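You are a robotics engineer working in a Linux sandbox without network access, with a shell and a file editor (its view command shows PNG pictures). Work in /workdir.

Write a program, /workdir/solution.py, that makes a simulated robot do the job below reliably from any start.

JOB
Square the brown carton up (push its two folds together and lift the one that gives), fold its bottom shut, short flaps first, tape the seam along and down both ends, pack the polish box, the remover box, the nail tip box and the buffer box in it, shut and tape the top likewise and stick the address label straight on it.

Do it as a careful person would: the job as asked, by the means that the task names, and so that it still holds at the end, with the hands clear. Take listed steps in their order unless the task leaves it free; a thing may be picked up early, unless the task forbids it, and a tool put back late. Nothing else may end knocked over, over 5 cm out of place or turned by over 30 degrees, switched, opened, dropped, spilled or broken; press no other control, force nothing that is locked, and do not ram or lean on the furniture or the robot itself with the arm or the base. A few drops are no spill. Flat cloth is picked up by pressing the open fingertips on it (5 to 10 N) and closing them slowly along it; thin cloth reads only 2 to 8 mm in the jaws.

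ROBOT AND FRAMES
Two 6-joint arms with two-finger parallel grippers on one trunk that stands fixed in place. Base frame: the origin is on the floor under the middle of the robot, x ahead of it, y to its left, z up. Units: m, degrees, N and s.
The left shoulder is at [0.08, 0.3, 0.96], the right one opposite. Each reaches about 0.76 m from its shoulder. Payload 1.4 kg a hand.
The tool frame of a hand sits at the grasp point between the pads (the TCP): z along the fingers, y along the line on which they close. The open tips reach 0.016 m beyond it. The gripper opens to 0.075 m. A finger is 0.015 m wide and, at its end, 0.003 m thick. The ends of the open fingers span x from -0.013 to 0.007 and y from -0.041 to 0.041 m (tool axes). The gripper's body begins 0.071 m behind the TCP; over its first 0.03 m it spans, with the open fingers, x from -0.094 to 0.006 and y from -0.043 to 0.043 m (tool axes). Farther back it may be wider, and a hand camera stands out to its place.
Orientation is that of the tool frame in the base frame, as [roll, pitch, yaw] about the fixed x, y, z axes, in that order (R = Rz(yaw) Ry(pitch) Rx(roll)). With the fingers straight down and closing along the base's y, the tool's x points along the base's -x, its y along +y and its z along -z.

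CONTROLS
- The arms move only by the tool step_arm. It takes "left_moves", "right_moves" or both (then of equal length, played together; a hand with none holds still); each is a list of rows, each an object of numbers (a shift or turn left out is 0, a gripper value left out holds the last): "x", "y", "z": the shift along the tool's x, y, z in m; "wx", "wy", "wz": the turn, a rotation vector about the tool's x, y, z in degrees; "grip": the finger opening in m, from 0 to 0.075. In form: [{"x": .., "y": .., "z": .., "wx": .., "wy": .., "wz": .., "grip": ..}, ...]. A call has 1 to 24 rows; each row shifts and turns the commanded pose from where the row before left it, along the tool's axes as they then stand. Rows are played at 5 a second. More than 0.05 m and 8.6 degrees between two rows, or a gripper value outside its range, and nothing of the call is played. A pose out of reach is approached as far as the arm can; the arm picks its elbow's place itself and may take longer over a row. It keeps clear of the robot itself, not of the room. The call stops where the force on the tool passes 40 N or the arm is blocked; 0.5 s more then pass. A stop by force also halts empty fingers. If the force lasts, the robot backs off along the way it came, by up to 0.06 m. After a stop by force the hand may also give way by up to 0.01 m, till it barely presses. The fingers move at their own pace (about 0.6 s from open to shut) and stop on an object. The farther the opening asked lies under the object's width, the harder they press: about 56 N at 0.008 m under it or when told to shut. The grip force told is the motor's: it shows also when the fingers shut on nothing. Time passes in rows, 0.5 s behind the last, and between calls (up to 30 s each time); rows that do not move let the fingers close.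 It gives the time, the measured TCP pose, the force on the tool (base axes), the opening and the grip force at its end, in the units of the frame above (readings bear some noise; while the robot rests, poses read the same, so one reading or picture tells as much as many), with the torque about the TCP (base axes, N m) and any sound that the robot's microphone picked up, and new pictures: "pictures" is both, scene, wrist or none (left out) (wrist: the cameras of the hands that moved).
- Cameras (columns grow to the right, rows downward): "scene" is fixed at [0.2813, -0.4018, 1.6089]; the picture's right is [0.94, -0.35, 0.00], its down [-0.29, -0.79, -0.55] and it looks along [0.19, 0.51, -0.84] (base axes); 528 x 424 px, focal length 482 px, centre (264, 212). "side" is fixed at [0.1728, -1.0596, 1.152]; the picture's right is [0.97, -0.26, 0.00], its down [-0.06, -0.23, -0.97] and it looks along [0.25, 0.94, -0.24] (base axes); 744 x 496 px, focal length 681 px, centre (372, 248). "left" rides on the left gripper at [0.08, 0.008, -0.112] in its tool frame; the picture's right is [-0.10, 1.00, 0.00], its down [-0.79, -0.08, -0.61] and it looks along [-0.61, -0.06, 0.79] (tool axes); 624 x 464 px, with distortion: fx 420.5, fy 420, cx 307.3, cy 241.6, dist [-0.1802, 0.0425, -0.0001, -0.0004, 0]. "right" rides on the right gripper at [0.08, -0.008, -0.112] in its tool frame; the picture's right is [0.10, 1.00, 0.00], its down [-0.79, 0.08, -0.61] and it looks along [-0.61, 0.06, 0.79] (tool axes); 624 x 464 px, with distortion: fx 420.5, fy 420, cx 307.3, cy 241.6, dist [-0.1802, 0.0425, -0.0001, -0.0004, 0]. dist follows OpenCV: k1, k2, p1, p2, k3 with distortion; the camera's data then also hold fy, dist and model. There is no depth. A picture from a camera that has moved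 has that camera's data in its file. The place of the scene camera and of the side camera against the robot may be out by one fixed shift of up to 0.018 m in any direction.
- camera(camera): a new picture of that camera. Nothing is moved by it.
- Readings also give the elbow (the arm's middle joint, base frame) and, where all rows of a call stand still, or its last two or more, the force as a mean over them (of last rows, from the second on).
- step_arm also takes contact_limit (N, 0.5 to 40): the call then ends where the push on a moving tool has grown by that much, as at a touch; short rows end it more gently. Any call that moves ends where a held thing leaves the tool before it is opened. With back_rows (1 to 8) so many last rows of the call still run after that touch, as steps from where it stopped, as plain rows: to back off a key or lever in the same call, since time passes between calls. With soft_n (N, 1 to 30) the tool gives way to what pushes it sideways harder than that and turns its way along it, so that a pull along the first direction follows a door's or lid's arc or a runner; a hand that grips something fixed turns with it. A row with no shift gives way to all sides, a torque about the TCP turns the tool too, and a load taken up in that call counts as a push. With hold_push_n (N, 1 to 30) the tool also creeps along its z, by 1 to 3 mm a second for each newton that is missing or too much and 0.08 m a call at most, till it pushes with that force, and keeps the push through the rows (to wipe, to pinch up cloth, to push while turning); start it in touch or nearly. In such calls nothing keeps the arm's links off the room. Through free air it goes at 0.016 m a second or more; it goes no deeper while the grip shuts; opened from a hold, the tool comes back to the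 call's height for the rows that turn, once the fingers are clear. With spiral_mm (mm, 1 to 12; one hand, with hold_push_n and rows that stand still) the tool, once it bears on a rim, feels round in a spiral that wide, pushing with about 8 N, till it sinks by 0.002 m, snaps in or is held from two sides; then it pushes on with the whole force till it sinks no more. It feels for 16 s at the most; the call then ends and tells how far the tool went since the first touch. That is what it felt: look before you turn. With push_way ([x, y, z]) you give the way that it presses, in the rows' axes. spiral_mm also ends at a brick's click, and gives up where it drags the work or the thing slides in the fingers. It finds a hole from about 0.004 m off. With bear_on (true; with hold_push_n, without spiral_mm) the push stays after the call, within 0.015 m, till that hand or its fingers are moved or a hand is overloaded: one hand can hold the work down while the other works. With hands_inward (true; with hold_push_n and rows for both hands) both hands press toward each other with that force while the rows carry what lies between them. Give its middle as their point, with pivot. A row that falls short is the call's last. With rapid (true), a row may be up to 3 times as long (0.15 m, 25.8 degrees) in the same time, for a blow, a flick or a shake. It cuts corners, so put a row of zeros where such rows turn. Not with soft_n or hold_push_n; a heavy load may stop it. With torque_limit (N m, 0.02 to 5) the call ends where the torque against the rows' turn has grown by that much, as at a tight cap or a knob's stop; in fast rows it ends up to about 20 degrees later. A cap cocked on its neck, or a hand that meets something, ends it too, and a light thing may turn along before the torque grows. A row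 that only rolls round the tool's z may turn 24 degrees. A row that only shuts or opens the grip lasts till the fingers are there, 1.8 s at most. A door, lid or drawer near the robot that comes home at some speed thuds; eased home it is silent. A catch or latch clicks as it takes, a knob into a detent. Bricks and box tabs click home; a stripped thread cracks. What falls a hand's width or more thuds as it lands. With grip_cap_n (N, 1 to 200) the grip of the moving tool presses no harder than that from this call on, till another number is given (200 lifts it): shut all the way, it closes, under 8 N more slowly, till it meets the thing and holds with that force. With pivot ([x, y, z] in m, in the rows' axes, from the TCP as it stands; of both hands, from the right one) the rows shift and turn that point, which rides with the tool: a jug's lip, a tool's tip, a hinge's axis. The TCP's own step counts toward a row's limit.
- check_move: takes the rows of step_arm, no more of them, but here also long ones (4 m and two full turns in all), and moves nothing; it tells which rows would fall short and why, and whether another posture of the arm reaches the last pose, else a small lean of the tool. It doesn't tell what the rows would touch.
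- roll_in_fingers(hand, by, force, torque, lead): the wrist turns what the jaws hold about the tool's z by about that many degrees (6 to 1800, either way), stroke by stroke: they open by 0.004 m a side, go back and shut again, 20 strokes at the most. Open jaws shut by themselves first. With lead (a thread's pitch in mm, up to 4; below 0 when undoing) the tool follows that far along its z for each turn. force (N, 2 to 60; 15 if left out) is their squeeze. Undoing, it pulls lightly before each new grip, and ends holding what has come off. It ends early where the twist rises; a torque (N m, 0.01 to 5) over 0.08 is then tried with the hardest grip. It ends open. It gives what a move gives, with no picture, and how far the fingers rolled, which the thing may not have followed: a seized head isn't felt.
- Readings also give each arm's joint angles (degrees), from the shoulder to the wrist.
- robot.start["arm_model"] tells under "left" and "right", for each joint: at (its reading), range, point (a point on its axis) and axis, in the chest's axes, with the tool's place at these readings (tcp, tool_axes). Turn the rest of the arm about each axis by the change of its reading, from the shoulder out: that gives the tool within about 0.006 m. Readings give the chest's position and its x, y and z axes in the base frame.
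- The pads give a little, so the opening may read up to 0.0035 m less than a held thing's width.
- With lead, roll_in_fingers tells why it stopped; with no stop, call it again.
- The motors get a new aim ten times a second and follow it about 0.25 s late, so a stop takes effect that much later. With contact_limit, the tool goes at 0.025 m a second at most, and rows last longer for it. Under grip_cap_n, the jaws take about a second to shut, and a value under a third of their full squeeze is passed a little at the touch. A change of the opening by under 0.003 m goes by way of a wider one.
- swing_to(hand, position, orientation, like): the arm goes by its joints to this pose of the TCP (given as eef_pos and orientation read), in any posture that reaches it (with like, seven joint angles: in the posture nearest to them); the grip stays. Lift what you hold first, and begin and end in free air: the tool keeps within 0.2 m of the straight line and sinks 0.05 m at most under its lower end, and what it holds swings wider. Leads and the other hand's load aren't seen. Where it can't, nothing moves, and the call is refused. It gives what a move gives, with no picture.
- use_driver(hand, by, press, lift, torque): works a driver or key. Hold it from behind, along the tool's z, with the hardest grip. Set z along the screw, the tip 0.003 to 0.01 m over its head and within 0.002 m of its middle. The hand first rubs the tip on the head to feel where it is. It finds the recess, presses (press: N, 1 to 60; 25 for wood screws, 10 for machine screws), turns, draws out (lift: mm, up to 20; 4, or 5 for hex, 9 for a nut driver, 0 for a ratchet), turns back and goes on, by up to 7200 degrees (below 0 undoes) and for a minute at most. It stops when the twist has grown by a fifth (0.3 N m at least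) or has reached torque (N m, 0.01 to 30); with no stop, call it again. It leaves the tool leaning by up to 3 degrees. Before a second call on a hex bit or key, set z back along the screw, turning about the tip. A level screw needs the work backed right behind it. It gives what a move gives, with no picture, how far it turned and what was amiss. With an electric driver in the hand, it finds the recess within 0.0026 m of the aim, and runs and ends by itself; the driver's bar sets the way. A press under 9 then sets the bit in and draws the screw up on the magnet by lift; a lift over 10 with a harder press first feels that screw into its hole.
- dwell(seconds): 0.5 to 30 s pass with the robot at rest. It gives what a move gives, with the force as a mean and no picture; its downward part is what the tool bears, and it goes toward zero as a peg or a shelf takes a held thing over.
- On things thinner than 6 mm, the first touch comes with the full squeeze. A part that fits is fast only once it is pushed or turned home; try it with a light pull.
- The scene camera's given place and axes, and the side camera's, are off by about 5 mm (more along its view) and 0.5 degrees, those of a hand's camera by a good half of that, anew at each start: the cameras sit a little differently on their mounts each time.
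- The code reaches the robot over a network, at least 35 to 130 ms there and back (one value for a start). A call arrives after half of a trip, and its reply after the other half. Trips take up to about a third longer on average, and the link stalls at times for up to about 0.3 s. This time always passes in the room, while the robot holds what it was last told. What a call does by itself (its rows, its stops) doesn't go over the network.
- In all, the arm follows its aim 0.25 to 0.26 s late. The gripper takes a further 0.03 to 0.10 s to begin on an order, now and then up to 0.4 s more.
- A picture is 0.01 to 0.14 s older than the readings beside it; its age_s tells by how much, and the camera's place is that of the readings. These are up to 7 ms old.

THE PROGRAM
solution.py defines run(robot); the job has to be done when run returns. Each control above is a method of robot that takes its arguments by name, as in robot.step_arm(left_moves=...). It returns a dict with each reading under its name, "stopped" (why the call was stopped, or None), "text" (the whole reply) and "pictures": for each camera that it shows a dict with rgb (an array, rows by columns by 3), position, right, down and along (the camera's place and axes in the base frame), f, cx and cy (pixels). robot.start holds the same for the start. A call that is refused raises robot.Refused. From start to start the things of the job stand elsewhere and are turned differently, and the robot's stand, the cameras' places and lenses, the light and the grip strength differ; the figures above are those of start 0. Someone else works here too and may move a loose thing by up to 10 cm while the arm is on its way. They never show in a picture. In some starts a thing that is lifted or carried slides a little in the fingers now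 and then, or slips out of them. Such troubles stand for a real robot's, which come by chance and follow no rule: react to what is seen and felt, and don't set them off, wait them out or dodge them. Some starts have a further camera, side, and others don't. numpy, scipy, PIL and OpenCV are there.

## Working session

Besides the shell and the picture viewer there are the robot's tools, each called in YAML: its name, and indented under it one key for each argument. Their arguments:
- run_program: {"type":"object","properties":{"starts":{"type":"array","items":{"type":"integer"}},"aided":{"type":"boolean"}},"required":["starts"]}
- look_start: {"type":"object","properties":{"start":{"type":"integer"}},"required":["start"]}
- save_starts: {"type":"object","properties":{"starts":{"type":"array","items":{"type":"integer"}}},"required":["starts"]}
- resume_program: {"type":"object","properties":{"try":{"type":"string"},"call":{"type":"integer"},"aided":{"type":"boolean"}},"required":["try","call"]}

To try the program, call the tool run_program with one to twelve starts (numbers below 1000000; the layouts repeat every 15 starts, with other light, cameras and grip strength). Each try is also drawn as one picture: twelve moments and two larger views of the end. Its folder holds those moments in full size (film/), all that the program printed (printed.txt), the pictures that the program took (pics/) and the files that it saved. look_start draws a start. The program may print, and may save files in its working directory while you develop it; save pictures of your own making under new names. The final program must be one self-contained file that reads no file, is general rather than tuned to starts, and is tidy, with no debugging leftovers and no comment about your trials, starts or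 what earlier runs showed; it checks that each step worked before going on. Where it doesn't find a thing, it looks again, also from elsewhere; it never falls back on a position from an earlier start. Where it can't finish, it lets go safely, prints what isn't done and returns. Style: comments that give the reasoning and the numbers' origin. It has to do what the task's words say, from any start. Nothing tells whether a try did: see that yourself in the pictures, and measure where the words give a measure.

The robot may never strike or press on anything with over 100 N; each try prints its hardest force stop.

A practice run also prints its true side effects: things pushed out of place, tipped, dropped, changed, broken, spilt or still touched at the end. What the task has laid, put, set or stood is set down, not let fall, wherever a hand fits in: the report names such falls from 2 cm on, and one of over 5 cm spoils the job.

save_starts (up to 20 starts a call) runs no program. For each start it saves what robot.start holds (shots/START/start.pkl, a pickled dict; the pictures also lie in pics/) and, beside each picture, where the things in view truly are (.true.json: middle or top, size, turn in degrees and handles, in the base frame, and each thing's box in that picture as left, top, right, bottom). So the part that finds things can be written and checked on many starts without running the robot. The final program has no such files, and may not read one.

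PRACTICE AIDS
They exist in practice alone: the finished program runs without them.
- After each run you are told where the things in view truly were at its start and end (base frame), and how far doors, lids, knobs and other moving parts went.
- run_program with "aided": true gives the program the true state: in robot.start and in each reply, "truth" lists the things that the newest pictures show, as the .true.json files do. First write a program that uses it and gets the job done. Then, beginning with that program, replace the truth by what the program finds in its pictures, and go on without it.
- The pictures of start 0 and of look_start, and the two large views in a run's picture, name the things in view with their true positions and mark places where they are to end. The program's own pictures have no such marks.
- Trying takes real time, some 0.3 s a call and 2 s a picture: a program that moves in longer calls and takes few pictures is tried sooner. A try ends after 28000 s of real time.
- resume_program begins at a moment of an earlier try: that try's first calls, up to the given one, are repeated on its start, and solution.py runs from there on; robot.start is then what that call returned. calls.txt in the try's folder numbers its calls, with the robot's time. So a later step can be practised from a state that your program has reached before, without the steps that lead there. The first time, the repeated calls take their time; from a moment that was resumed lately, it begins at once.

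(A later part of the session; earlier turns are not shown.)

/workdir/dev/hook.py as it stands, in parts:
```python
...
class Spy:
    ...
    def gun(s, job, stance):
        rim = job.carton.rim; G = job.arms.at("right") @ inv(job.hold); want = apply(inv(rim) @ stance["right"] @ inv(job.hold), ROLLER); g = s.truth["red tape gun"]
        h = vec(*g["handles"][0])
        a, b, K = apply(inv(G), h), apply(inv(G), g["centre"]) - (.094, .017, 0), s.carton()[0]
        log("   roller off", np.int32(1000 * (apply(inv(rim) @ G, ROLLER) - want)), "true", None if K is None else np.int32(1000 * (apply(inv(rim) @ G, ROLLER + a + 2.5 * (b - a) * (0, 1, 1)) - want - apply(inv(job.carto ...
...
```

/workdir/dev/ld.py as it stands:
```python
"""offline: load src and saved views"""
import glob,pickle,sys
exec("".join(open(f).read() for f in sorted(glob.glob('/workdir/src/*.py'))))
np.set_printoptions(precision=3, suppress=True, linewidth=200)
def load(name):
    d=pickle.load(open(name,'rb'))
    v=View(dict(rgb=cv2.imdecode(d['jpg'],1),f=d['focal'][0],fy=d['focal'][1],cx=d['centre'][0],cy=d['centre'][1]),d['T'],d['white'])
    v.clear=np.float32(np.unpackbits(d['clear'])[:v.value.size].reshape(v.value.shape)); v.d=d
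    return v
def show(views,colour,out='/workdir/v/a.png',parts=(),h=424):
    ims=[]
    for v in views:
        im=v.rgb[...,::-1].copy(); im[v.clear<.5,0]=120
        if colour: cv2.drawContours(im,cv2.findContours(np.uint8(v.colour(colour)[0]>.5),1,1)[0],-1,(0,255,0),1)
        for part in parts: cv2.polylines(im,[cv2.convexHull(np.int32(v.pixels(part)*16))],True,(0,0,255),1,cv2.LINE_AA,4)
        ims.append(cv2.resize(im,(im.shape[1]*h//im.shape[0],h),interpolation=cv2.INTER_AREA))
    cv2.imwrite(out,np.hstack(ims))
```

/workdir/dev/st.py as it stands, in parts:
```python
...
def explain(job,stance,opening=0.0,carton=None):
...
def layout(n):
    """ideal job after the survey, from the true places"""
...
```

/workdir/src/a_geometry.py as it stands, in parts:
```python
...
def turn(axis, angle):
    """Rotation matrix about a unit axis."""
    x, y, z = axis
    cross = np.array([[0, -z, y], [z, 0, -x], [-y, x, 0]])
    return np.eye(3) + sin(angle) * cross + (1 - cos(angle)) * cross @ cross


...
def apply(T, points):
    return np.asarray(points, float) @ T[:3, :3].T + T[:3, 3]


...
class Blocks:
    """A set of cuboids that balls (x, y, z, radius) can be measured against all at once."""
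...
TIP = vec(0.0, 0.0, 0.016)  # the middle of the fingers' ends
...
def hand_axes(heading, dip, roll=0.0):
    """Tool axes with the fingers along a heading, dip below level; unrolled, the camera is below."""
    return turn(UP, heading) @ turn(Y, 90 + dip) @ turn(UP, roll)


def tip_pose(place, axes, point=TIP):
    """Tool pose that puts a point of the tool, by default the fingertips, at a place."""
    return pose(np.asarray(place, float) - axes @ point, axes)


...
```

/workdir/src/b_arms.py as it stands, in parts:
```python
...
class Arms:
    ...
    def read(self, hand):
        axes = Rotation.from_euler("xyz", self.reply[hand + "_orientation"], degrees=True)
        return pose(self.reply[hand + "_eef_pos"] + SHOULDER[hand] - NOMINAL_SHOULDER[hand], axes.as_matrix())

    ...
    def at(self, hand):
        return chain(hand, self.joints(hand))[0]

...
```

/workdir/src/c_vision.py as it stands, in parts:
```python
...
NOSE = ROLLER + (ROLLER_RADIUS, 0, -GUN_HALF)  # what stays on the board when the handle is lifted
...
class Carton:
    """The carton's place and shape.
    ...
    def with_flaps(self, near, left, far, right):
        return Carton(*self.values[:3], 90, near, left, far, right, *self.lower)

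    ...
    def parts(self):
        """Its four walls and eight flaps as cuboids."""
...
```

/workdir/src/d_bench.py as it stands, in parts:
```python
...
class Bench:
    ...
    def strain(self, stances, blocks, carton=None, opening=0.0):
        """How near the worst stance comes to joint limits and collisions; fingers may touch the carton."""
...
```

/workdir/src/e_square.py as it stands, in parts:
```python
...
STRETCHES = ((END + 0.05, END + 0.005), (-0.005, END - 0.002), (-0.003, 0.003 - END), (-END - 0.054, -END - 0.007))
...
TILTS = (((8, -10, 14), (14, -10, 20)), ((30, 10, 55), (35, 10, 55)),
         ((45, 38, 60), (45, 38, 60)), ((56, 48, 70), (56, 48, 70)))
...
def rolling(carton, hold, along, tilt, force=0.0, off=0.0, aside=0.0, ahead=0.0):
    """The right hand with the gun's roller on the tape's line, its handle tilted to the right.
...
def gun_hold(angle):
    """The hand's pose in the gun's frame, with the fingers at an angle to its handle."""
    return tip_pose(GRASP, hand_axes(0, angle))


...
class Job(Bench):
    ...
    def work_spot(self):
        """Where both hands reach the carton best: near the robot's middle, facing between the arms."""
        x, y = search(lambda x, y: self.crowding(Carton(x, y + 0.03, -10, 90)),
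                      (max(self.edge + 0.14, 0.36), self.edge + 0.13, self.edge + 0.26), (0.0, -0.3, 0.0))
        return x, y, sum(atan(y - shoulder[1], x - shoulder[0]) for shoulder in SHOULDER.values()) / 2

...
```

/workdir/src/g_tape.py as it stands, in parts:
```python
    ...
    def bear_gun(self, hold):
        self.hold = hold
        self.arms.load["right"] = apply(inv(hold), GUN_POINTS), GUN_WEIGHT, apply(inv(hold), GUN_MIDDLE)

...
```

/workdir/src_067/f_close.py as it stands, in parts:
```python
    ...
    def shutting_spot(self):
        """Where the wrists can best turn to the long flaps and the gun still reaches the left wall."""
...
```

```bash
cd /workdir && cat src/e_square.py
```

```text
# ---------------------------------------------------------------------------------------------
# The job.
# ---------------------------------------------------------------------------------------------

# The tape's line from left to right: the left wall, the two halves of the seam and the right wall.
# Each stretch is rolled toward the carton's edge, where it does no harm if the roller slips over.
STRETCHES = ((END + 0.05, END + 0.005), (-0.005, END - 0.002), (-0.003, 0.003 - END), (-END - 0.054, -END - 0.007))
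# The gun's (preferred, least, most) tilt at their ends: beyond these it touches the carton or the left hand.
TILTS = (((8, -10, 14), (14, -10, 20)), ((30, 10, 55), (35, 10, 55)),
         ((45, 38, 60), (45, 38, 60)), ((56, 48, 70), (56, 48, 70)))
LONG_FLAP = {"left": FAR, "right": NEAR}  # which hand folds which


def lying(wall, angle):
    """The lying carton whose lowest wall has its middle at that pose."""
    return Carton(*apply(wall, (0, -WIDTH / 2 * cos(angle), 0))[:2], yaw_of(wall), angle, lying=True)


def on_folds(wall, angle, how, force=0.0, out=0.0, up=(0.0, 0.0)):
    """Shut fingers with one corner of their tips on the lying carton's folds, between its two layers.

    how is their place along the folds, then both hands' outward leans, then their dips.
    """
    along, leans, dips = how[0], how[1:3], how[3:]
    places = (vec(along, LENGTH / 2 + CARD * sin(angle) + out, CARD),
              vec(along, -LENGTH / 2 - WIDTH * cos(angle) - out, CARD + WIDTH * sin(angle)))
    ways = (vec(0, -max(cos(angle), 0.4), 0), vec(0, max(cos(angle), 0.4), -sin(angle)))
    stance = {}
    for i, (hand, s) in enumerate(SIDE.items()):
        axes = leaning(s * leans[i], dips[i]) @ turn(UP, -8 * s)
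        T = wall @ tip_pose(places[i] + up[i] * UP, axes, APEX - 0.002 * s * Y)
        stance[hand] = pushing(hand, T, force * wall[:3, :3] @ ways[i])
    return stance


def by_short_flaps(carton, dip, up=0.0):
    """Both hands with a short flap between their fingers."""
    return {hand: carton.flap(side) @ tip_pose((CARD / 2, 0, 0.045 + up), hand_axes(-90 * SIDE[hand], dip))
            for hand, side in zip(SIDE, (LEFT, RIGHT))}


def by_long_flap(carton, hand, angle, dip, back=0.0):
    """A hand with the end of its long flap between the fingers, which lie in the flap's plane."""
    T = carton.flap(LONG_FLAP[hand], angle) @ tip_pose((CARD / 2, 0.081, 0.039), hand_axes(-90, dip))
    return {hand: T @ pose(-back * UP)}


def rolling(carton, hold, along, tilt, force=0.0, off=0.0, aside=0.0, ahead=0.0):
    """The right hand with the gun's roller on the tape's line, its handle tilted to the right.

    along counts from the middle of the seam to the left, and on down the end walls.
    """
    rim, s = carton.rim, math.copysign(1, along)
    outward = turn(X, -s * 90 * ramp(abs(along), END - 0.001, END + 0.001)) @ UP
    place = vec(aside, s * min(abs(along), END), CARD - max(0.0, abs(along) - END)) + ahead * np.cross(outward, X)
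    axes = np.column_stack([(0, sin(tilt), -cos(tilt)), (0, cos(tilt), sin(tilt)), X])
    T = rim @ tip_pose(place + (ROLLER_RADIUS + off) * outward, axes, ROLLER) @ hold
    return {"right": pushing("right", T, -force * rim[:3, :3] @ outward, apply(inv(hold), ROLLER))}


def gun_hold(angle):
    """The hand's pose in the gun's frame, with the fingers at an angle to its handle."""
    return tip_pose(GRASP, hand_axes(0, angle))


def label_hold(heading, dip, roll):
    """The hand's pose in the label's frame, with one finger above its free end and one below."""
    return tip_pose((-0.029 - 0.007 * abs(sin(heading)), -0.012 * sin(heading), 0), hand_axes(heading, dip, roll))


def box_hold(name, behind, dip):
    """A hand's pose in a box's frame, with the fingertips 0.015 down its sides."""
    return tip_pose((-behind, 0, BOXES[name][1][2] / 2 - 0.015), hand_axes(0, dip))


def way_in(carton, name):
    """A box's poses from over the flaps down to its place.

    The gripper only fits into the carton crosswise, off the ends, and so near the near wall that its
    camera stays outside. So the boxes make two stacks, the two tall ones below.
    """
    heights, index = [size[2] for _, size in BOXES.values()], list(BOXES).index(name)
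    z = 2 * CARD + 0.001 + heights[index] / 2 + (heights[3 - index] if index > 1 else 0)
    y = 0.037 if index in (0, 3) else -0.037
    over = CARD + HEIGHT + FLAP + heights[index] / 2
    return [carton.spot @ pose(place, turn(Y, tilt)) for place, tilt in (
        ((0, y, over + 0.022), -12), ((0, y, over - 0.01), -6), ((-0.014, y, over - 0.045), 0), ((-0.014, y, z), 0))]


class Job(Bench):

    def approach(self, plan, grip):
        """Travel to the stance that plan() gives first; plan anew if the carton was moved meanwhile."""
        for _ in range(4):
            stance, *chosen = plan()
            self.travel(stance, grip)
            before = self.carton
            match = self.fit_carton(self.eyes.views("scene", *stance))
            close, self.carton = self.carton, before  # it was seen better from farther off
            if match > 0.7 and distance(before.spot, close.spot) < 0.007:
                return chosen
            self.see_carton()
            if distance(before.spot, self.carton.spot) < 0.004:
                self.travel(stance)
                return chosen
        raise Trouble("the carton does not keep still")

    # ----- squaring up

    def square_up(self):
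        """Push the folds together while the right one, which gives, is lifted; then set the creases."""
        arms = self.arms
        for attempt, higher in enumerate((0, 0.001, -0.001, 0.002, 0, 0.003, -0.002)):
            try:
                self.make_room()
                self.open_folds(higher, min(6 + 1.5 * attempt, 9))
            except Trouble:
                arms.move({hand: shifted(arms.at(hand), 0.005 * s * Y + 0.05 * UP) for hand, s in SIDE.items()})
            self.see_carton(corner=30)
            if self.carton.corner > 55:
                return
        raise Trouble("the carton does not stay open")

    def lowest_wall(self):
        corner = self.carton.corner if self.carton.corner > 5 else 2.0  # flat, its layers gape by 2 degrees
        return self.carton.spot @ pose((0, WIDTH / 2 * cos(corner), 0)), corner

    def plan_opening(self, freedom):
        """Where within so many m to open the carton, how far to slide it as it rises, how to hold it, the cost."""
        (start, _), blocks = self.lowest_wall(), self.blocks()
        crowded = self.crowding(lying(start, 2), 0.11)

        def cost(x, y, yaw, later, *how):
            wall = start @ level(x, y, yaw, 0)
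            end = wall @ pose(later * Y)
            stances = [on_folds(wall, 2, how, out=0.008), on_folds(end, 95, how)]
            return (self.strain(stances, blocks) + lack(min(apply(T, APEX)[0] for T in stances[0].values()) - self.edge, 0.03)
                    + max(0.0, self.crowding(lying(wall, 2), 0.11) - crowded) + self.crowding(lying(end, 135), 0.11))

        best = search(cost, *[(0, -k * freedom, k * freedom) for k in (1, 0.5, 200)], (0, -0.09, 0),
                      (0, -0.03, 0.03), (14, 11, 15), (14, 11, 15), (84, 58, 88), (84, 58, 88))
        return start @ level(*best[:3], 0), best[3], best[4:], cost(*best)

    def make_room(self):
        """Where things are in the way of opening it, slide the flat carton aside between upright fingers."""
        goal, _, _, cost = self.plan_opening(0.1)
        if self.carton.corner > 5 or self.plan_opening(0.0)[-1] < cost + 0.5:
            return

        def plan():
            start, blocks = self.lowest_wall()[0], self.blocks("gun board", "green board")
            how = search(lambda *how: self.strain([on_folds(wall, 2, how, out=0.007) for wall in (start, goal)], blocks),
                         (0, -0.035, 0.035), (0, -14, 5), (0, -14, 5), (84, 55, 88), (84, 55, 88))
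            return on_folds(start, 2, how, out=0.008, up=(0.12, 0.12)), start, how

        start, how = self.approach(plan, both(0.0))
        low = (-0.002, -0.005)
        self.arms.move(on_folds(start, 2, how, out=0.008, up=(0.015, 0.01)), speed=0.1)
        self.arms.move(on_folds(start, 2, how, out=0.008, up=low), on_folds(start, 2, how, 4, up=low),
                       on_folds(goal, 2, how, 4, up=low), on_folds(goal, 2, how, out=0.006),
                       on_folds(goal, 2, how, out=0.006, up=(0.03, 0.03)), speed=0.04)
        self.carton = lying(goal, 2)
        self.see_carton()

    def open_folds(self, higher, effort):
        """The flat walls have a lever of only 3 mm, and only if both pushes act between the two layers.

        So the fingers' heights are measured from where they feel the table.
        """
        arms = self.arms

        def plan():
            wall, later, how, _ = self.plan_opening(0.0)
            return on_folds(wall, self.lowest_wall()[1], how, out=0.008, up=(0.12, 0.12)), wall, later, how

        wall, later, how = self.approach(plan, both(0.0))
        corner, up = self.lowest_wall()[1], vec(0, 0)
        arms.move(on_folds(wall, corner, how, out=0.008, up=(0.015, 0.01)), speed=0.1)
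        if corner == 2:
            on_table = 0.0007 - vec(CARD, CARD + WIDTH * sin(2))
            arms.move(on_folds(wall, 2, how, out=0.008, up=on_table - 0.005), speed=0.03, rest=1)
            expected = on_folds(wall, 2, how, out=0.008, up=on_table)
            felt = [(apply(arms.at(hand), APEX) - apply(expected[hand], APEX))[2] for hand in SIDE]
            up = np.clip(felt - (BOARD - TABLE) * (np.array(felt) > 0.003), -0.004, 0.003) + (0, higher)  # or a board

        def too_wide(angle):
            """By how much the fingers are farther apart than the folds would be at that angle."""
            return (np.linalg.norm(apply(arms.at("left"), APEX) - apply(arms.at("right"), APEX))
                    - math.sqrt(LENGTH ** 2 + WIDTH ** 2 + 2 * LENGTH * WIDTH * cos(max(angle, corner))))

        def rise(*angles):
            """effort is the force that bends the creases with the walls upright; it grows as the lever shrinks."""
            arms.move(*[on_folds(wall @ pose(later * Y * ramp(a, 20, 90)), a, how, min(effort / sin(a), 16 + 2 * effort), up=up)
                        for a in np.maximum(angles, corner)], rest=2)
            return too_wide(angles[-1])

        arms.move(*[on_folds(wall, corner, how, out=out, up=up) for out in (0.008, -0.004)],
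                  on_folds(wall, corner, how, 7, up=up), speed=0.03, rest=1)
        if too_wide(2) < -0.02 or rise(2, 3, 4, 5, 6, 7, 8) < -0.05:
            raise Trouble("a finger slid over its fold")
        if abs(rise(9, 10, 11, 12, 13.5, 15, 17, 20, 23, 26, 30, 35, 40)) > 0.012:
            arms.move(on_folds(wall, 6, how, 3, up=up))
            raise Trouble("the fold did not give")
        effort += np.clip(rise(50, 60, 70, 80, 90) / 0.006 + 0.7, 0, 5)  # the two arms give 0.006 m per N
        rise(97)

        # The creases spring back by some 50 degrees, so they are bent on to their stop at 135.
        # The right finger bears down meanwhile, for the table to hold the carton by friction.
        wall = wall @ pose(later * Y)

        def over(angle, down, lift=0.0):
            T = on_folds(wall, angle, how, up=up + lift)["right"]
            return {"right": pushing("right", T, wall[:3, :3] @ (0, down / 4, -down))}

        arms.move(over(100, 1.4 * effort), {"left": on_folds(wall, 90, how, out=0.015, up=(0.05, 0))["left"]})
        self.carton = lying(wall, 97)
        self.park("left")
        arms.move(*[over(a, 1.1 * effort) for a in range(107, 136, 7)], over(136, 10), rest=12)
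        arms.move(*[over(a, 1) for a in range(135, 89, -9)], over(90, 0, 0.05))
        self.carton = lying(wall, 84)

    # ----- turning over

    def turn_over(self, **unsure):
        """Turn the carton a quarter turn away from the robot, and see that it did turn."""
        for attempt in range(5):
            old = self.carton
            try:
                self.tip_over(9 + 2 * attempt)
            except Trouble:
                self.back_off()
            here = old.at(self.carton.spot)
            self.carton = here.tipped()
            self.see_carton(or_else=[here], **unsure)
            if self.carton.lying != old.lying:
                return
        raise Trouble("the carton does not turn over")

    def tip_over(self, squeeze):
        """Lift the carton between all four fingertips, which keeps it square, roll it over and set it down."""
        arms, blocks, new = self.arms, self.blocks(), self.carton.tipped()
        x, y, yaw = self.work_spot()

        def clamping(spot, z, roll, dips, force=0.0, out=0.0):
            """The open hands point at the middles of the end walls, and are rolled about the line between those."""
            stance = {}
            for (hand, s), dip in zip(SIDE.items(), dips):
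                T = spot @ tip_pose((0, s * (END + out), z), turn(Y, roll) @ hand_axes(-90 * s, dip), HEEL)
                stance[hand] = pushing(hand, T, -s * force * spot[:3, 1], HEEL)
            return stance

        def plan():
            old, wide = self.carton, 0.012 + 0.05 * abs(cos(self.carton.corner))

            def cost(x, y, yaw, roll, *dips):
                spot = level(x, y, yaw)
                return self.crowding(new.at(spot), 0.05 * new.lying) + self.strain(
                    [clamping(old.spot, before, roll, dips, out=out) for out in (0, wide)]
                    + [clamping(spot, highest, roll + 65, dips), clamping(spot, after, roll + 90, dips, out=0.012)],
                    blocks, opening=0.075)

            *place, roll, left, right = search(cost, (x + 0.04 * new.lying, x - 0.03, x + 0.1), (y, y - 0.1, y + 0.05),
                                               (yaw, yaw - 20, yaw + 20), (-45, -70, -25), (32, 15, 38), (32, 15, 38))
            return clamping(old.spot, before + 0.02, roll, (left, right), out=wide + 0.015), level(*place), roll, (left, right), wide

        # Heights of its middle: before, after, and such that no corner scrapes the table.
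        before, after = (carton.frame[2, 3] - TABLE for carton in (self.carton, new))
        highest = math.hypot(max(before, BROAD), after)
        spot, roll, dips, wide = self.approach(plan, both(0.075))
        start = self.carton.spot
        arms.move(clamping(start, before, roll, dips, out=wide), clamping(start, before, roll, dips),
                  clamping(start, before, roll, dips, squeeze), speed=0.04, rest=3)
        if abs(np.linalg.norm(apply(arms.at("left"), HEEL) - apply(arms.at("right"), HEEL)) - 2 * END + 0.005) > 0.013:
            raise Trouble("the carton is not between the fingers")
        self.carton = new.at(spot)
        arms.move(*[clamping(blend(start, spot, a / 90), before * cos(a) + after * sin(a) + 0.015, roll + a, dips, squeeze)
                    for a in range(0, 91, 5)], speed=0.1)
        arms.move(clamping(spot, after, roll + 90, dips, squeeze), speed=0.03, rest=2)
        arms.move(*[clamping(spot, after, roll + 90, dips, out=out) for out in (0, 0.025)], speed=0.04)

    def work_spot(self):
        """Where both hands reach the carton best: near the robot's middle, facing between the arms."""
        x, y = search(lambda x, y: self.crowding(Carton(x, y + 0.03, -10, 90)),
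                      (max(self.edge + 0.14, 0.36), self.edge + 0.13, self.edge + 0.26), (0.0, -0.3, 0.0))
        return x, y, sum(atan(y - shoulder[1], x - shoulder[0]) for shoulder in SHOULDER.values()) / 2

    def stand_bottom_up(self):
        self.turn_over(corner=15, flaps=5)

    def stand_upright(self):
        self.turn_over(flaps=5)
        self.turn_over(flaps=8)
```

```bash
cd /workdir && cat src/f_close.py src/i_label.py; cat dev/st.py; cat dev/tri.sh
```

```text
    # ----- shutting the flaps

    def pinch(self, *hands):
        """Shut the fingers on card, which reads 2 to 4 mm in them."""
        self.arms.shut(*hands)
        if not all(0.0012 < self.arms.opening(hand) < 0.008 for hand in hands):
            raise Trouble("a flap is not between the fingers")

    def carry_by_short_flaps(self, spot):
        """Pinch both short flaps, which holds the carton square, and set it at a spot."""
        goal = self.carton.at(spot).with_flaps(self.carton.upper[NEAR], 0, self.carton.upper[FAR], 0)

        def plan():
            dips = self.choose(lambda first, last: [by_short_flaps(self.carton, first), by_short_flaps(self.carton, first, 0.06),
                                                    by_short_flaps(goal, last)], (58, 35, 75), (58, 42, 70), opening=0.05)
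            return by_short_flaps(self.carton, dips[0], 0.06), *dips

        first, dip = self.approach(plan, both(0.05))
        self.arms.move(by_short_flaps(self.carton, first))
        self.pinch(*SIDE)
        self.arms.move(by_short_flaps(self.carton, first, 0.006), by_short_flaps(goal, dip, 0.006), by_short_flaps(goal, dip), rest=2)
        self.carton = goal
        return dip

    def shutting_spot(self):
        """Where the wrists can best turn to the long flaps and the gun still reaches the left wall."""
        blocks, (x, y, yaw) = self.blocks(), self.work_spot()

        def cost(x, y, yaw, *dips):
            carton = self.carton.at(level(x, y, yaw))
            groups = [[by_long_flap(carton, hand, angle, dip, back) for angle, back in ((0, 0), (0, 0.02), (74, 0))]
                      for hand, dip in zip(SIDE, dips)]
            groups += [[by_short_flaps(carton, 55)], [rolling(carton, gun_hold(-58), END + 0.005, 20, off=0.01)]]
            return self.crowding(carton) + sum(self.strain(stances, blocks) for stances in groups)

        return level(*search(cost, (x, x - 0.04, x + 0.05), (min(y, -0.04), y - 0.12, y + 0.04),
                             (yaw - 7, yaw - 22, yaw + 8), (18, -5, 30), (8, -12, 30))[:3])

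    def fold_short_flaps(self):
        """Both hands fold them in; then the right one spans their gap and holds both."""
        arms, dip = self.arms, 58

        def folding(hand, angle, radius, opening, lean, dip, force=0.0):
            """The hand's outer finger bears on the flap at a radius from its crease."""
            s = SIDE[hand]
            flap, corner = self.carton.flap(LEFT if s > 0 else RIGHT, angle), APEX + s * opening / 2 * Y
            T = tip_pose(apply(flap, (CARD, 0.008 * s, radius)), self.carton.rim[:3, :3] @ leaning(s * lean, dip), corner)
            return {hand: pushing(hand, T, -force * flap[:3, 0], corner)}

        def both_at(angles, force=0.0):
            return {hand: folding(hand, a, 0.05, 0.04, np.clip(a / 2, 0, 25), dip, force)[hand] for hand, a in zip(SIDE, angles)}

        start = self.carton.upper[[LEFT, RIGHT]] - 12
        if start.max() < 15:
            dip, start = self.carry_by_short_flaps(self.shutting_spot()), vec(0, 0)
            arms.move(both_at(start), grip=both(0.04), rest=2)
        else:  # they were folded before
            self.travel({hand: shifted(T, 0.05 * UP) for hand, T in both_at(start).items()}, both(0.04))
            arms.move(both_at(start))
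        # A crease of this length takes about 0.2 N m.
        arms.move(*[both_at(angles, 4) for angles in np.linspace(start, (97, 97), 11)], speed=0.05, rest=2)
        self.carton = self.carton.with_flaps(self.carton.upper[NEAR], 95, self.carton.upper[FAR], 95)
        self.expect(both_at((97, 97)), 0.018, "a short flap did not fold")
        arms.move(folding("left", 100, 0.034, 0.0, 35, dip, 3), grip={"left": 0.0}, rest=1)
        arms.move(folding("right", 97, 0.066, 0.075, 20, 54), grip={"right": 0.075}, rest=1)
        arms.move(folding("right", 97, 0.0675, 0.075, 0, 54), rest=2)

    def expect(self, stance, within, otherwise):
        if any(distance(T, self.arms.at(hand)) > within for hand, T in stance.items()):
            raise Trouble(otherwise)

    def fold_long_flaps(self):
        """The left hand leans the far flap over the short ones, the right hand the near one; then each is laid flat.

        They are pinched to be bent, as a push would shove the light carton. The left hand ends astride the seam.
        """
        arms, sides, openings = self.arms, LONG_FLAP, {"left": 0.052, "right": 0.0}

        def pinching(*how):
            return by_long_flap(self.carton, *how)

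        def pressing(hand, angle, heading, dip, force=0.0, off=0.0):
            """The left hand is open and presses with its far finger, so that the other comes onto the near flap."""
            flap = self.carton.flap(sides[hand], angle)
            T = tip_pose(apply(flap, (CARD + 0.001 + off, 0.055, 0.056)),
                         self.carton.rim[:3, :3] @ hand_axes(heading, dip), APEX + openings[hand] / 2 * Y)
            return {hand: pushing(hand, T, -force * flap[:3, 0], APEX)}

        def note(hand, angle):
            self.carton = self.carton.with_flaps(*np.where(np.arange(4) == sides[hand], angle, self.carton.upper))

        def bend(hand, angle):
            start = self.carton.upper[sides[hand]]
            arms.move(*[pinching(hand, a, dips[hand]) for a in np.linspace(start, angle, 6)], rest=2)
            note(hand, angle)

        def take_hold(hand):
            start, others = self.carton.upper[sides[hand]], {each: arms.at(each) for each in SIDE}
            dips[hand], = self.choose(lambda dip: [others | pinching(hand, a, dip) for a in (start, 50)]
                                      + [pinching(hand, 74, dip), pinching(hand, start, dip, 0.02)], (10, -12, 30), opening=0.04)
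            self.travel(pinching(hand, start, dips[hand], 0.04), {hand: 0.045})
            arms.move(pinching(hand, start, dips[hand]))
            self.pinch(hand)

        def lay_flat(hand):
            bend(hand, 74)
            arms.move(pinching(hand, 74, dips[hand]), rest=12)  # the crease takes a few seconds to set
            bend(hand, 42)  # where it then rests by itself
            arms.move(grip={hand: 0.025}, rest=2)
            arms.move(pinching(hand, 42, dips[hand], 0.05), speed=0.1)
            heading, others = -90 * SIDE[hand], {each: arms.at(each) for each in SIDE}
            how = self.choose(lambda *how: [others | pressing(hand, a, *how) for a in (42, 90)],
                              (heading, heading - 20, heading + 15), (45, 30, 65))
            self.travel(pressing(hand, 42, *how, off=0.025), {hand: openings[hand]})
            arms.move(*[pressing(hand, a, *how, min(a / 6 - 6, 6.5)) for a in range(42, 91, 8)], pressing(hand, 90, *how, 16), speed=0.05, rest=2)
            note(hand, 90)
            self.expect(pressing(hand, 90, *how), 0.025, "a long flap did not fold")
            if apply(inv(self.carton.rim) @ arms.at(hand), APEX)[2] > 0.014:
                raise Trouble("a long flap does not lie flat")

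        dips = {}
        take_hold("left")
        bend("left", 52)
        take_hold("right")
        bend("left", 72)  # only now are the short flaps so low that the near one can't wedge on their edges
        bend("right", 52)
        bend("left", 54)  # these fingers reach beyond their flap, into the near one's way
        lay_flat("right")
        lay_flat("left")
        arms.move({"right": shifted(arms.at("right"), 0.05 * UP)})

    def shut_flaps(self):
        for _ in range(4):
            try:
                self.fold_short_flaps()
                return self.fold_long_flaps()
            except Trouble:
                self.back_off()
            self.see_flaps()
        raise Trouble("the flaps do not fold shut")

    def see_flaps(self):
        """Flaps that were let go spring back to about 0.6 of their bend."""
        self.carton = self.carton.with_flaps(*(0.6 * self.carton.upper))
        self.see_carton(flaps=30)

    # ----- labelling

    def offering(self, heading, roll, yaw, x, dip, off=0.0):
        """The label's place on the carton, lengthwise, and the left hand with the label's far edge down on it.

        The place is so near an edge that the thick part of the lower finger stays beside the carton.
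        """
        place = self.carton.rim @ level(x, -0.044 * sin(yaw) * cos(heading), yaw, CARD)
        tilt = turn(turn(UP, heading) @ Y, dip)
        held = pose((0, 0, off - (LABEL @ tilt.T)[:, 2].min()), tilt)
        return place, {"left": place @ held @ label_hold(heading, 0, roll)}

    def plan_offering(self, heading, roll):
        """The least cost of offering a label that is held so, and the further arguments of offering for it."""
        blocks, carton, plans = self.blocks(), Blocks(self.carton.parts()), []
        for yaw in (-90, 90):
            how = yaw, math.copysign(0.034, -0.2 - cos(yaw + heading)), 7 + 4 * abs(sin(heading))
            plans.append((self.strain([self.offering(heading, roll, *how)[1]], blocks, carton, 0.01), how))
        return min(plans)

    def see_label(self):
        """The label on its feeder; if it isn't where it was, the board is sought anew."""
        for _ in range(3):
            label = self.places["label"]
            bearing = atan(*(label[:3, 3] - SHOULDER["left"])[1::-1])
            views = [self.look_at(label[:3, 3], {"left": bearing + aside}, 90, 0.28)[0] for aside in (-30, 30)]
            if self.find_label(label, views) > 0.5:
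                return
            self.find_board(self.eyes.views("scene"), label[:3, 3])
        raise Trouble("the label was not found")

    def take_label(self):
        """Pinch the end that sticks out of the feeder, from its front or its side, and draw the label off."""
        arms = self.arms

        def way(heading, dip, roll):
            return [{"left": self.places["label"] @ pose(shift) @ label_hold(heading, dip, roll)}
                    for shift in (-0.03 * turn(UP, heading) @ X - 0.01 * X, (0, 0, 0), (-0.04, 0, 0.03))]

        def plan():
            blocks = Blocks(sum((parts for name, parts in self.things.items() if name != "feeder"), self.carton.parts()))
            feeder, plans = Blocks(self.things["feeder"]), []
            for roll in (90, -90):  # the fingers' sloping edges must not point into the feeder
                for heading in np.linspace(roll / 2, -roll, 19):
                    later = self.plan_offering(heading, roll)[0] + (heading / 150) ** 2
                    plans += [(later + self.strain(way(heading, dip, roll), blocks, feeder, 0.03) + (dip / 30) ** 2,
                               (heading, dip, roll)) for dip in range(0, 31, 5)]
            return min(plans)[1]

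        for _ in range(4):
            self.see_label()
            heading, _, roll = how = plan()
            self.travel(way(*how)[0], {"left": 0.03})
            found, match = self.refine(self.eyes.views("scene"), "white", [LABEL], self.places["label"])
            if match < 0.4 or distance(found, self.places["label"]) < 0.02:
                break
        arms.move(way(*how)[1], speed=0.04, rest=1)
        arms.shut("left")
        arms.move(way(*how)[2], speed=0.03)
        arms.load["left"] = apply(inv(label_hold(heading, 0, roll)), LABEL), 0.0, TIP
        self.taken_from |= way(*how)[1]
        return heading, roll

    def label_off(self, place, above=0.0):
        """The label's pose in the frame of its place, as seen together with the carton; None if it isn't there.

        Held above the carton, it droops by an unknown angle.
        """
        views = self.look_at(place[:3, 3], {"right": yaw_of(self.carton.spot) + 50}, 105, 0.3, 26)
        on_rim, droop = inv(self.carton.rim) @ place, 12 * bool(above)

        def label(x):
            return [apply(level(*x[:3], place[2, 3] + above) @ pose(axes=spin((*x[3:], 0))), LABEL)]

        fit = Fit(views, "white", label, [*place[:2, 3], yaw_of(place), 0, 0], (0.02, 0.02, 15, droop, droop))
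        views[0].hide(label(fit.values), 0.004)
        self.see_carton(views, shift=0.01)
        return inv(self.carton.rim @ on_rim) @ level(*fit.values[:3], place[2, 3]) if fit.match > 0.4 else None

    def line_up(self, how):
        """Hold the label just over its place and correct the hand until the label is seen to lie straight.

        Gives the stance that lays its far edge down, or None if the fingers are empty.
        """
        error = pose()

        def offered(off):
            place, stance = self.offering(*how, off)
            return {"left": place @ inv(error) @ inv(place) @ stance["left"]}

        self.travel(offered(0.04))
        for _ in range(5):
            self.arms.move(offered(0.014), speed=0.04, rest=2)
            place = self.offering(*how)[0]
            off = self.label_off(place, 0.019)
            if off is None:
                return None
            if distance(place, self.offering(*how)[0]) < 0.005:  # else it is the carton that has moved
                error = error @ off
                if abs(yaw_of(off)) < 1 and distance(off, pose()) < 0.005:
                    break
        return offered(0.0)

    def stick_label(self):
        """The right hand pins the label down while the left one draws out from under it, then presses it on."""
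        arms = self.arms

        def dabbing(x, y, heading, dip, force=0.0, off=0.0):
            """The right hand's fingers, a little apart so that the label can't swivel, on a point of it."""
            T = tip_pose(apply(place, (x, y, off)), self.carton.rim[:3, :3] @ hand_axes(heading, dip), APEX)
            return {"right": pushing("right", T, -force * UP, APEX)}

        for _ in range(3):
            self.park("right")
            heading, roll = self.take_label()
            how = heading, roll, *self.plan_offering(heading, roll)[1]
            down = self.line_up(how)
            if down:
                break
            del arms.load["left"]
        else:
            raise Trouble("the label is not in the fingers")
        place, point = self.offering(*how)[0], (0.024 * cos(heading) + 0.008, 0.016 * sin(heading))
        right = self.choose(lambda *right: [down | dabbing(*point, *right)], (80, 50, 100), (50, 35, 70), opening=0.02)
        self.travel(dabbing(*point, *right, off=0.035), {"right": 0.02})
        arms.move(down, speed=0.02, rest=2)
        arms.move(dabbing(*point, *right, off=0.002), dabbing(*point, *right, 2), speed=0.03, rest=1)
        arms.move(grip={"left": 0.006}, rest=3)
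        arms.move(dabbing(*point, *right, 5), rest=1)
        arms.move({"left": down["left"] @ pose(-0.04 * UP)}, speed=0.02)
        del arms.load["left"]
        self.park("left")
        for x, y in ((0, 0), (-0.032, -0.008), (-0.032, 0.008), (0.032, 0.008), (0.032, -0.008)):
            arms.move({"right": shifted(arms.at("right"), 0.012 * UP)}, dabbing(x, y, *right, off=0.012),
                      dabbing(x, y, *right), dabbing(x, y, *right, 10), speed=0.04, rest=2)
        arms.move({"right": shifted(arms.at("right"), 0.04 * UP)})
        off = self.label_off(place)
        if off is None or abs(yaw_of(off)) > 5:
            raise Trouble("the label is not seen straight on the carton")
"""offline: job from a saved state, with an ideal robot"""
exec(open('/workdir/dev/ld.py').read())
import zlib,base64,time
class Fake:
    def __init__(s,job): s.job=job; s.rows=0
    def step_arm(s,**k):
        a=s.job.arms; r=dict(a.reply,stopped=None,text="")
        for h in SIDE:
            if h+'_moves' in k:
                T=a.aim[h]; r[h+'_eef_pos']=T[:3,3]-SHOULDER[h]+NOMINAL_SHOULDER[h]; r[h+'_orientation']=Rotation.from_matrix(T[:3,:3]).as_euler('xyz',degrees=True)
                for row in k[h+'_moves']:
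                    if 'grip' in row: r[h+'_gripper_width']=max(row['grip'],.0027)
        return r
def state(f):
    d,n,truth,w=pickle.loads(zlib.decompress(base64.b64decode(open(f).read().split('\n')[1])))
    job=Job.__new__(Job); job.__dict__.update(d); fake=Fake(job)
    for k,cls in (("arms",Arms),("eyes",Eyes)): o=cls.__new__(cls); o.__dict__.update(d[k]); o.robot=fake; setattr(job,k,o)
    job.eyes.arms=job.arms; job.carton=Carton(*d["carton"][0],lying=d["carton"][1]); job.truth=truth; SHOULDER.update(d.get('shoulder',NOMINAL_SHOULDER))
    return job
def explain(job,stance,opening=0.0,carton=None):
    out=[];shapes=[]
    for hand,T in stance.items():
        q=joints_for(hand,T); fingers,arm=job.shape(hand,np.clip(q,LOWEST,HIGHEST),opening); shapes.append(np.vstack([fingers,arm]))
        room=np.minimum(q-LOWEST,HIGHEST-q); t=['%s q%d=%.0f'%(hand[0],i,q[i]) for i in range(6) if room[i]<10]
        for name,parts in list(job.things.items())+[('table',[cuboid(0,2,-2,2,0,TABLE)])]+([('carton',carton.parts())] if carton else []):
            B=Blocks(parts); f,a=B.gap(fingers),B.gap(arm)
            if f<.007 and name not in('table','carton'): t.append('%s fing-%s %.0f'%(hand[0],name,f*1000))
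            if a<.014: t.append('%s arm%d-%s %.0f'%(hand[0],np.argmin([B.gap(b[None]) for b in arm]),name,a*1000))
        out+=t
    if len(shapes)==2 and apart(*shapes)<.03: out.append('apart %.0f'%(1000*apart(*shapes)))
    return '; '.join(out)
import json
def layout(n):
    """ideal job after the survey, from the true places"""
    job=state('/workdir/runs/065_start4/state_survey.txt'); T={}
    for f in glob.glob('/workdir/shots/%d/pics/*.true.json'%n)+glob.glob('/workdir/shots/%d/pics/*.true.json'%(n+15)):
        d=json.load(open(f)); T.update({t['name']:t for t in (d if isinstance(d,list) else d['things'])})
    T.update({'red tape gun':dict(centre=g[:2]+[0],yaw=g[2]) for k,g in json.load(open('/workdir/dev/guns.json')).items() if int(k)==n})
    for h in SIDE: job.arms.offset[h]*=0
    c=T['brown carton']; job.carton=lying(level(*c['centre'][:2],c['yaw']+90),2); job.things={'stand':STAND}; job.places={}
    b=T['green work board']; board=level(*b['centre'][:2],b['yaw']+90); job.things['green board']=[apply(board,GREEN_BOARD)]
    for name,(x,y) in zip(BOXES,((-.125,.055),(-.042,.055),(-.125,-.068),(-.042,-.068))):
        job.places[name]=board@level(x,y,90,.006+BOXES[name][1][2]/2); job.things[name]=[apply(job.places[name],box_shape(name))]
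    job.places['label']=board@pose(LABEL_ON_BOARD); job.things['feeder']=[apply(job.places['label'],FEEDER)]
    g=T['red tape gun']; gun=level(*g['centre'][:2],g['yaw'],BOARD+GUN_HALF)@pose((-.094,-.017,0))
    job.seek=lambda *a:gun; job.find_gun(gun[:3,3],0); del job.seek
    job.edge=job.things["gun board"][0][:,0].mean()-.2
    job.things["leaflet"]=[apply(pose((job.edge+.385,job.carton.spot[1,3],TABLE),turn(Y,15)),cuboid(0,.1,-.3,.35,-.05,.28))]
    return job
#!/bin/bash
# tri.sh RUN [max lines]: troubles of all starts of a run
for d in /workdir/runs/$1_start*; do echo "--- ${d##*start} $(grep '^==' $d/log.txt | tail -1)"; grep -e TROUBLE -e '!!' -e '   bare' -e thud -e STOP $d/log.txt | grep -v -e 'search plan:' -e 'search steady' -e 'search plan_opening' | sed -E 's/<[a-z_]+:[0-9]+//; s/\| C.*(STOP|heard)/\1/; s/; the commanded.*//; s/stopped in row//; s/ +/ /g' | cut -c1-130 | head -${2:-8}; done
```

```bash
cd /workdir && cat dev/ed.py && cat dev/hook.py | head -150
```

```text
"""ed(file, old, new): exact single replacement; cut(file, a, b, new): replace from a up to (not including) b"""
def ed(f,old,new):
    p='/workdir/src/'+f if '/' not in f else f
    import glob; p=glob.glob(p+'*')[0]; s=open(p).read(); assert s.count(old)==1,(f,old[:60],s.count(old)); open(p,'w').write(s.replace(old,new))
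def cut(f,a,b,new):
    p='/workdir/src/'+f if '/' not in f else f
    import glob; p=glob.glob(p+'*')[0]; s=open(p).read(); assert s.count(a)==1,(f,a[:60],s.count(a)); i=s.index(a); j=s.index(b,i+1) if b else len(s); open(p,'w').write(s[:i]+new+s[j:])

# ======================= development harness =======================
import pickle, base64, sys, time, traceback, zlib
np.set_printoptions(precision=3, suppress=True, linewidth=200)
LOG = open("log.txt", "w")
def log(*a): print(*a, file=LOG); LOG.flush()
def where():
    f = sys._getframe(1); out = []
    while f:
        if isinstance(f.f_locals.get("self"), Bench) and f.f_code.co_name[0] != "<" and not f.f_code.co_name.startswith("_"): out.append("%s:%d" % (f.f_code.co_name, f.f_lineno))
        f = f.f_back
    return "<".join(out[:2])
class Spy:
    def __init__(s, robot):
        s.robot, s.start, s.Refused, s.n, s.truth, s.t = robot, robot.start, robot.Refused, 0, {}, 0
        s.note(robot.start)
    def note(s, r):
        s.t = r.get("time", s.t)
        for t in r.get("truth") or []: s.truth[t["name"]] = dict(t, n=s.n)
    def carton(s):
        model = {"left wall": (0, .107, 0), "right wall": (0, -.107, 0), "back wall": (0, 0, .077), "": (0, 0, -.077)}
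        piv = {"%s %s flap" % (a, e): (k * x, y, z) for e, k in (("top", 1), ("bottom", -1)) for a, x, y, z in (("left", .0445, .107, 0), ("right", .0445, -.107, 0), ("front", .048, 0, -.077), ("back", .048, 0, .077))}
        A, B, txt = [], [], []
        fresh = {n[13:]: t for n, t in s.truth.items() if n.startswith("brown carton") and t["n"] >= s.moved}
        w = [t["now"] if "back" not in n else 180 - t["now"] for n, t in fresh.items() if n.endswith("wall")]
        if w: s.w = w[0]
        for n, t in sorted(fresh.items(), key=lambda kv: kv[0].split()[::-1]):
            if n in model: A.append(model[n]); B.append(t["centre"])
            if n in piv: A.append(piv[n]); B.append(t["pivot"]); txt.append("%s%s%.0f" % (n[0], n.split()[1][0].upper(), t["now"]))
        if len(A) < 3: return None, " ".join(txt)
        A, B = np.array(A), np.array(B); A = np.column_stack([A[:, 0], A[:, 1] - A[:, 2] * cos(s.w) * .974, A[:, 2] * sin(s.w)])
        import warnings; warnings.simplefilter("ignore")
        R = Rotation.align_vectors(B - B.mean(0), A - A.mean(0))[0].as_matrix(); K = pose(B.mean(0) - R @ A.mean(0), R)
        return K, "C%s y%.0f p%.0f r%.0f w%.0f %s" % (K[:3, 3], atan(-K[0, 1], K[1, 1]), atan(-K[2, 0], K[2, 2]), math.degrees(math.asin(K[2, 1])), s.w, " ".join(txt))
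    moved, w = 0, 2
    def gun(s, job, stance):
        rim = job.carton.rim; G = job.arms.at("right") @ inv(job.hold); want = apply(inv(rim) @ stance["right"] @ inv(job.hold), ROLLER); g = s.truth["red tape gun"]
        h = vec(*g["handles"][0])
        a, b, K = apply(inv(G), h), apply(inv(G), g["centre"]) - (.094, .017, 0), s.carton()[0]
        log("   roller off", np.int32(1000 * (apply(inv(rim) @ G, ROLLER) - want)), "true", None if K is None else np.int32(1000 * (apply(inv(rim) @ G, ROLLER + a + 2.5 * (b - a) * (0, 1, 1)) - want - apply(inv(job.carton.frame), K[:3, 3]))), "" if g["n"] == s.n else "stale")
    def step_arm(s, **k):
        r = s.robot.step_arm(**k); s.n += 1; s.moved = s.n; s.note(r); a = s.job.arms; a.reply = r; txt = ""
        for h in SIDE:
            if h + "_moves" in k: txt += " %s%s e%s F%s w%.0f" % (h[0].upper(), a.tip(h, pose()), np.int32(np.round((a.read(h) - a.aim[h])[:3, 3] * 1000)), np.int32(np.round(r[h + "_ft_force"])), r[h + "_gripper_width"] * 1000)
        g = s.truth.get("red tape gun")
        if re.search("take_gun|put_gun|measure_hold", where()) and g and g["n"] == s.n and .015 < r["right_gripper_width"] < .03:
            T = inv(a.at("right") @ pose(TIP)); h = apply(T, g["handles"][0]); d = unit((apply(T, g["centre"]) - h) * (1, 0, 1))
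            txt += " G(%.0f %.0f %.0f a%.0f)" % (-1000 * h @ d, -1000 * h[1], -1000 * h @ np.cross(d, Y), -atan(d[0], d[2]))
        c = s.carton()[1]; same = c == getattr(s, "last", ""); s.last = c
        log(re.sub(r"\[ +", "[", re.sub(r"\b0\.", ".", re.sub(" +", " ", "#%d t%.0f %s%s %s %s %s" % (s.n, s.t, where(), txt, "" if same else "| " + c, "STOP " + r["stopped"][:90] if r["stopped"] else "", " ".join(l[:130] for l in r["text"].split("\n") if re.search("out of reach|sound|heard|thud|click", l[:60])))))))
        for name, cam in SNAP:
            if name in where() and cam in s.job.eyes.mount: s.camera(camera=cam)
        return r
    def camera(s, **k):
        r = s.robot.camera(**k); s.n += 1; s.note(r); return r
    def __getattr__(s, name):
        def call(**k):
            r = getattr(s.robot, name)(**k); s.n += 1; s.note(r); return r
        return call
_fit, _search, _view = Fit.__init__, search, Eyes.view
def _fit2(self, views, colour, model, guess, spread):
    t0 = time.process_time(); _fit(self, views, colour, model, guess, spread); SPY.fits = SPY.__dict__.get("fits", 0) + 1
    name = {"red": "red tape gun", "white": "address label", **{c: n for n, (c, _) in BOXES.items()}}.get(colour); t = SPY.truth.get(name, {})
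    log("   fit%d %s %s m%.2f %s %.1fs true %s" % (SPY.fits, where(), colour, self.match, " ".join(("%.3f" if abs(sp) < .2 else "%.1f") % v for v, sp in zip(self.values, spread) if sp), time.process_time() - t0,
        SPY.carton()[1] if colour == "card" else (t.get("handles", [t.get("centre")])[0], t.get("yaw"))))
    ims = []
    for v in views:
        im = v.rgb[..., ::-1].copy(); im[v.clear < .5, 0] = 120
        cv2.drawContours(im, cv2.findContours(np.uint8(v.colour(colour)[0] > .5), 1, 1)[0], -1, (0, 255, 0), 1)
        for part in model(self.values): cv2.polylines(im, [cv2.convexHull(np.int32(v.pixels(part) * 16))], True, (0, 0, 255), 1, cv2.LINE_AA, 4)
        ims.append(cv2.resize(im, (im.shape[1] * 424 // im.shape[0], 424), interpolation=cv2.INTER_AREA))
    cv2.imwrite("fit%03d.jpg" % SPY.fits, np.hstack(ims))
    pickle.dump(dict(views=[v.name for v in views], colour=colour, guess=guess, spread=spread, values=self.values), open("fit%03d.pkl" % SPY.fits, "wb"))
def _view2(self, camera):
    v = _view(self, camera); v.name = "view%03d_%s.pkl" % (SPY.n, camera)
    pickle.dump(dict(jpg=cv2.imencode(".png", v.rgb)[1], T=v.T, focal=v.focal, centre=v.centre, clear=np.packbits(v.clear > .5), white=self.white[camera], truth=SPY.truth, K=SPY.carton()[0], at={h: self.arms.at(h) for h in SIDE}), open(v.name, "wb"))
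    return v
def search(cost, *ranges):
    t0 = time.process_time(); p = _search(cost, *ranges); c = cost(*p)
    if c > .3 or "look_at" not in where(): log("   search %s %s cost %.2f%s %.1fs" % (where(), " ".join("%.3g" % v for v in p), c, " !!" * int(c > 1.5), time.process_time() - t0))
    return p
Fit.__init__, Eyes.view = _fit2, _view2
Trouble.__init__ = lambda s, why: log("TROUBLE", where(), why[:100])
def run(robot):
    global SPY
    SPY = Spy(robot)
    if STATE:
        job, SPY.n, SPY.truth, SPY.w = pickle.loads(zlib.decompress(base64.b64decode(STATE))); d = job; job = Job.__new__(Job); job.__dict__.update(d)
        for k, cls in (("arms", Arms), ("eyes", Eyes)): o = cls.__new__(cls); o.__dict__.update(d[k]); o.robot = SPY; setattr(job, k, o)
        fresh = Job(SPY if "pictures" in robot.start and robot.start["pictures"] else SPY)
        for a, b in ((job, fresh), (job.arms, fresh.arms)): a.__dict__ = {**b.__dict__, **a.__dict__}
        SHOULDER.update(d.get('shoulder', {}))
        job.eyes.arms = job.arms; job.carton = Carton(*d["carton"][0], lying=d["carton"][1])
    else: job = Job(SPY)
    SPY.job = job
    try:
        for step in STEPS:
            log("== %s (call %d)" % (step, SPY.n)); exec(step if "(" in step else "job.%s()" % step, globals(), dict(job=job))
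            d = dict(job.__dict__, shoulder=dict(SHOULDER), carton=(job.carton.values, job.carton.lying))
            for k in ("arms", "eyes"): d[k] = {a: b for a, b in d[k].__dict__.items() if a not in ("robot", "arms")}
            d["arms"]["reply"] = {k: v for k, v in job.arms.reply.items() if k not in ("pictures", "truth", "text")}
            open("state_%s.txt" % re.sub(r"\W", "", step), "w").write("%d\n%s" % (SPY.n, base64.b64encode(zlib.compress(pickle.dumps((d, SPY.n, SPY.truth, SPY.w)))).decode()))
    except Exception as e:
        log(traceback.format_exc()[-700:]); print("FAILED", step, repr(e)[:100])
    print(SPY.carton()[1])
```

```bash
cd /workdir && cat > dev/x12.py <<'EOF'
exec(open('/workdir/dev/st.py').read())
import sys
for n in range(int(sys.argv[1]),15,2):
    job=layout(n); gun=job.places['gun']
    job.carton=Carton(*job.work_spot(),90)
    job.carton=job.carton.at(job.shutting_spot()).with_flaps(90,90,90,90)
    out='%2d gun %.2f %.2f c %.2f %.2f %3.0f |'%(n,*gun[:2,3],*job.carton.values[:3])
    blocks, carton = job.blocks("gun"), Blocks(job.carton.parts())
    for angle in (-40,-46,-52,-58):
        hold=gun_hold(angle)
        job.bear_gun(hold)
        c=[min(job.strain([job.rolling(along,tilt,off=off) for off in (0,.02)],blocks,carton) for tilt in np.linspace(*wish[1:],7)) for st in zip(STRETCHES,TILTS) for along,wish in zip(*st)]
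        del job.arms.load['right']
        def sw(tilt):
            T = gun @ tip_pose(NOSE + turn(Y, tilt) @ (apply(hold, TIP) - NOSE), hand_axes(0, tilt+angle)); return {'right':T}
        out+=' a%d tape %.1f(%d) sw %.1f %.1f [%s]|'%(angle,max(c),np.argmax(c),*[job.strain([sw(t)],job.blocks('gun','gun board'),carton,.03) for t in (63,72)],explain(job,sw(63))[2:22])
    print(out)
EOF
(python3 dev/x12.py 0 > /tmp/a0 & python3 dev/x12.py 1 > /tmp/a1; wait; cat /tmp/a0 /tmp/a1 | sort -n)
```

```text
 1 gun 0.45 -0.49 c 0.48 -0.10 -11 | a-40 tape 22.2(0) sw 0.0 0.0 []| a-46 tape 6.4(0) sw 0.0 0.0 []| a-52 tape 0.1(0) sw 0.0 0.0 []| a-58 tape 0.0(0) sw 0.0 0.0 []|Traceback (most recent call last):
  File "/workdir/dev/x12.py", line 4, in <module>
    job=layout(n); gun=job.places['gun']
  File "<string>", line 45, in layout
KeyError: 'red tape gun'
Traceback (most recent call last):
  File "/workdir/dev/x12.py", line 4, in <module>
    job=layout(n); gun=job.places['gun']
  File "<string>", line 45, in layout
KeyError: 'red tape gun'
```

```bash
cd /workdir && cat dev/guns.json; echo; ls shots; for n in $(seq 0 14); do echo -n "$n: "; ls -t runs/*_start$n/state_survey.txt 2>/dev/null | head -1; done
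```

```text
{"1":[0.538,-0.457,7],"2":[0.534,-0.454,0]}

0
1
10
11
12
13
14
15
16
17
18
19
2
3
4
5
6
7
8
9
0: runs/052_start0/state_survey.txt
1: runs/067_start1/state_survey.txt
2: runs/065_start2/state_survey.txt
3: runs/071_start3/state_survey.txt
4: runs/065_start4/state_survey.txt
5: runs/071_start5/state_survey.txt
6: runs/065_start6/state_survey.txt
7: runs/071_start7/state_survey.txt
8: runs/071_start8/state_survey.txt
9: runs/067_start9/state_survey.txt
10: runs/071_start10/state_survey.txt
11: runs/071_start11/state_survey.txt
12: runs/067_start12/state_survey.txt
13: runs/067_start13/state_survey.txt
14: runs/067_start14/state_survey.txt
```

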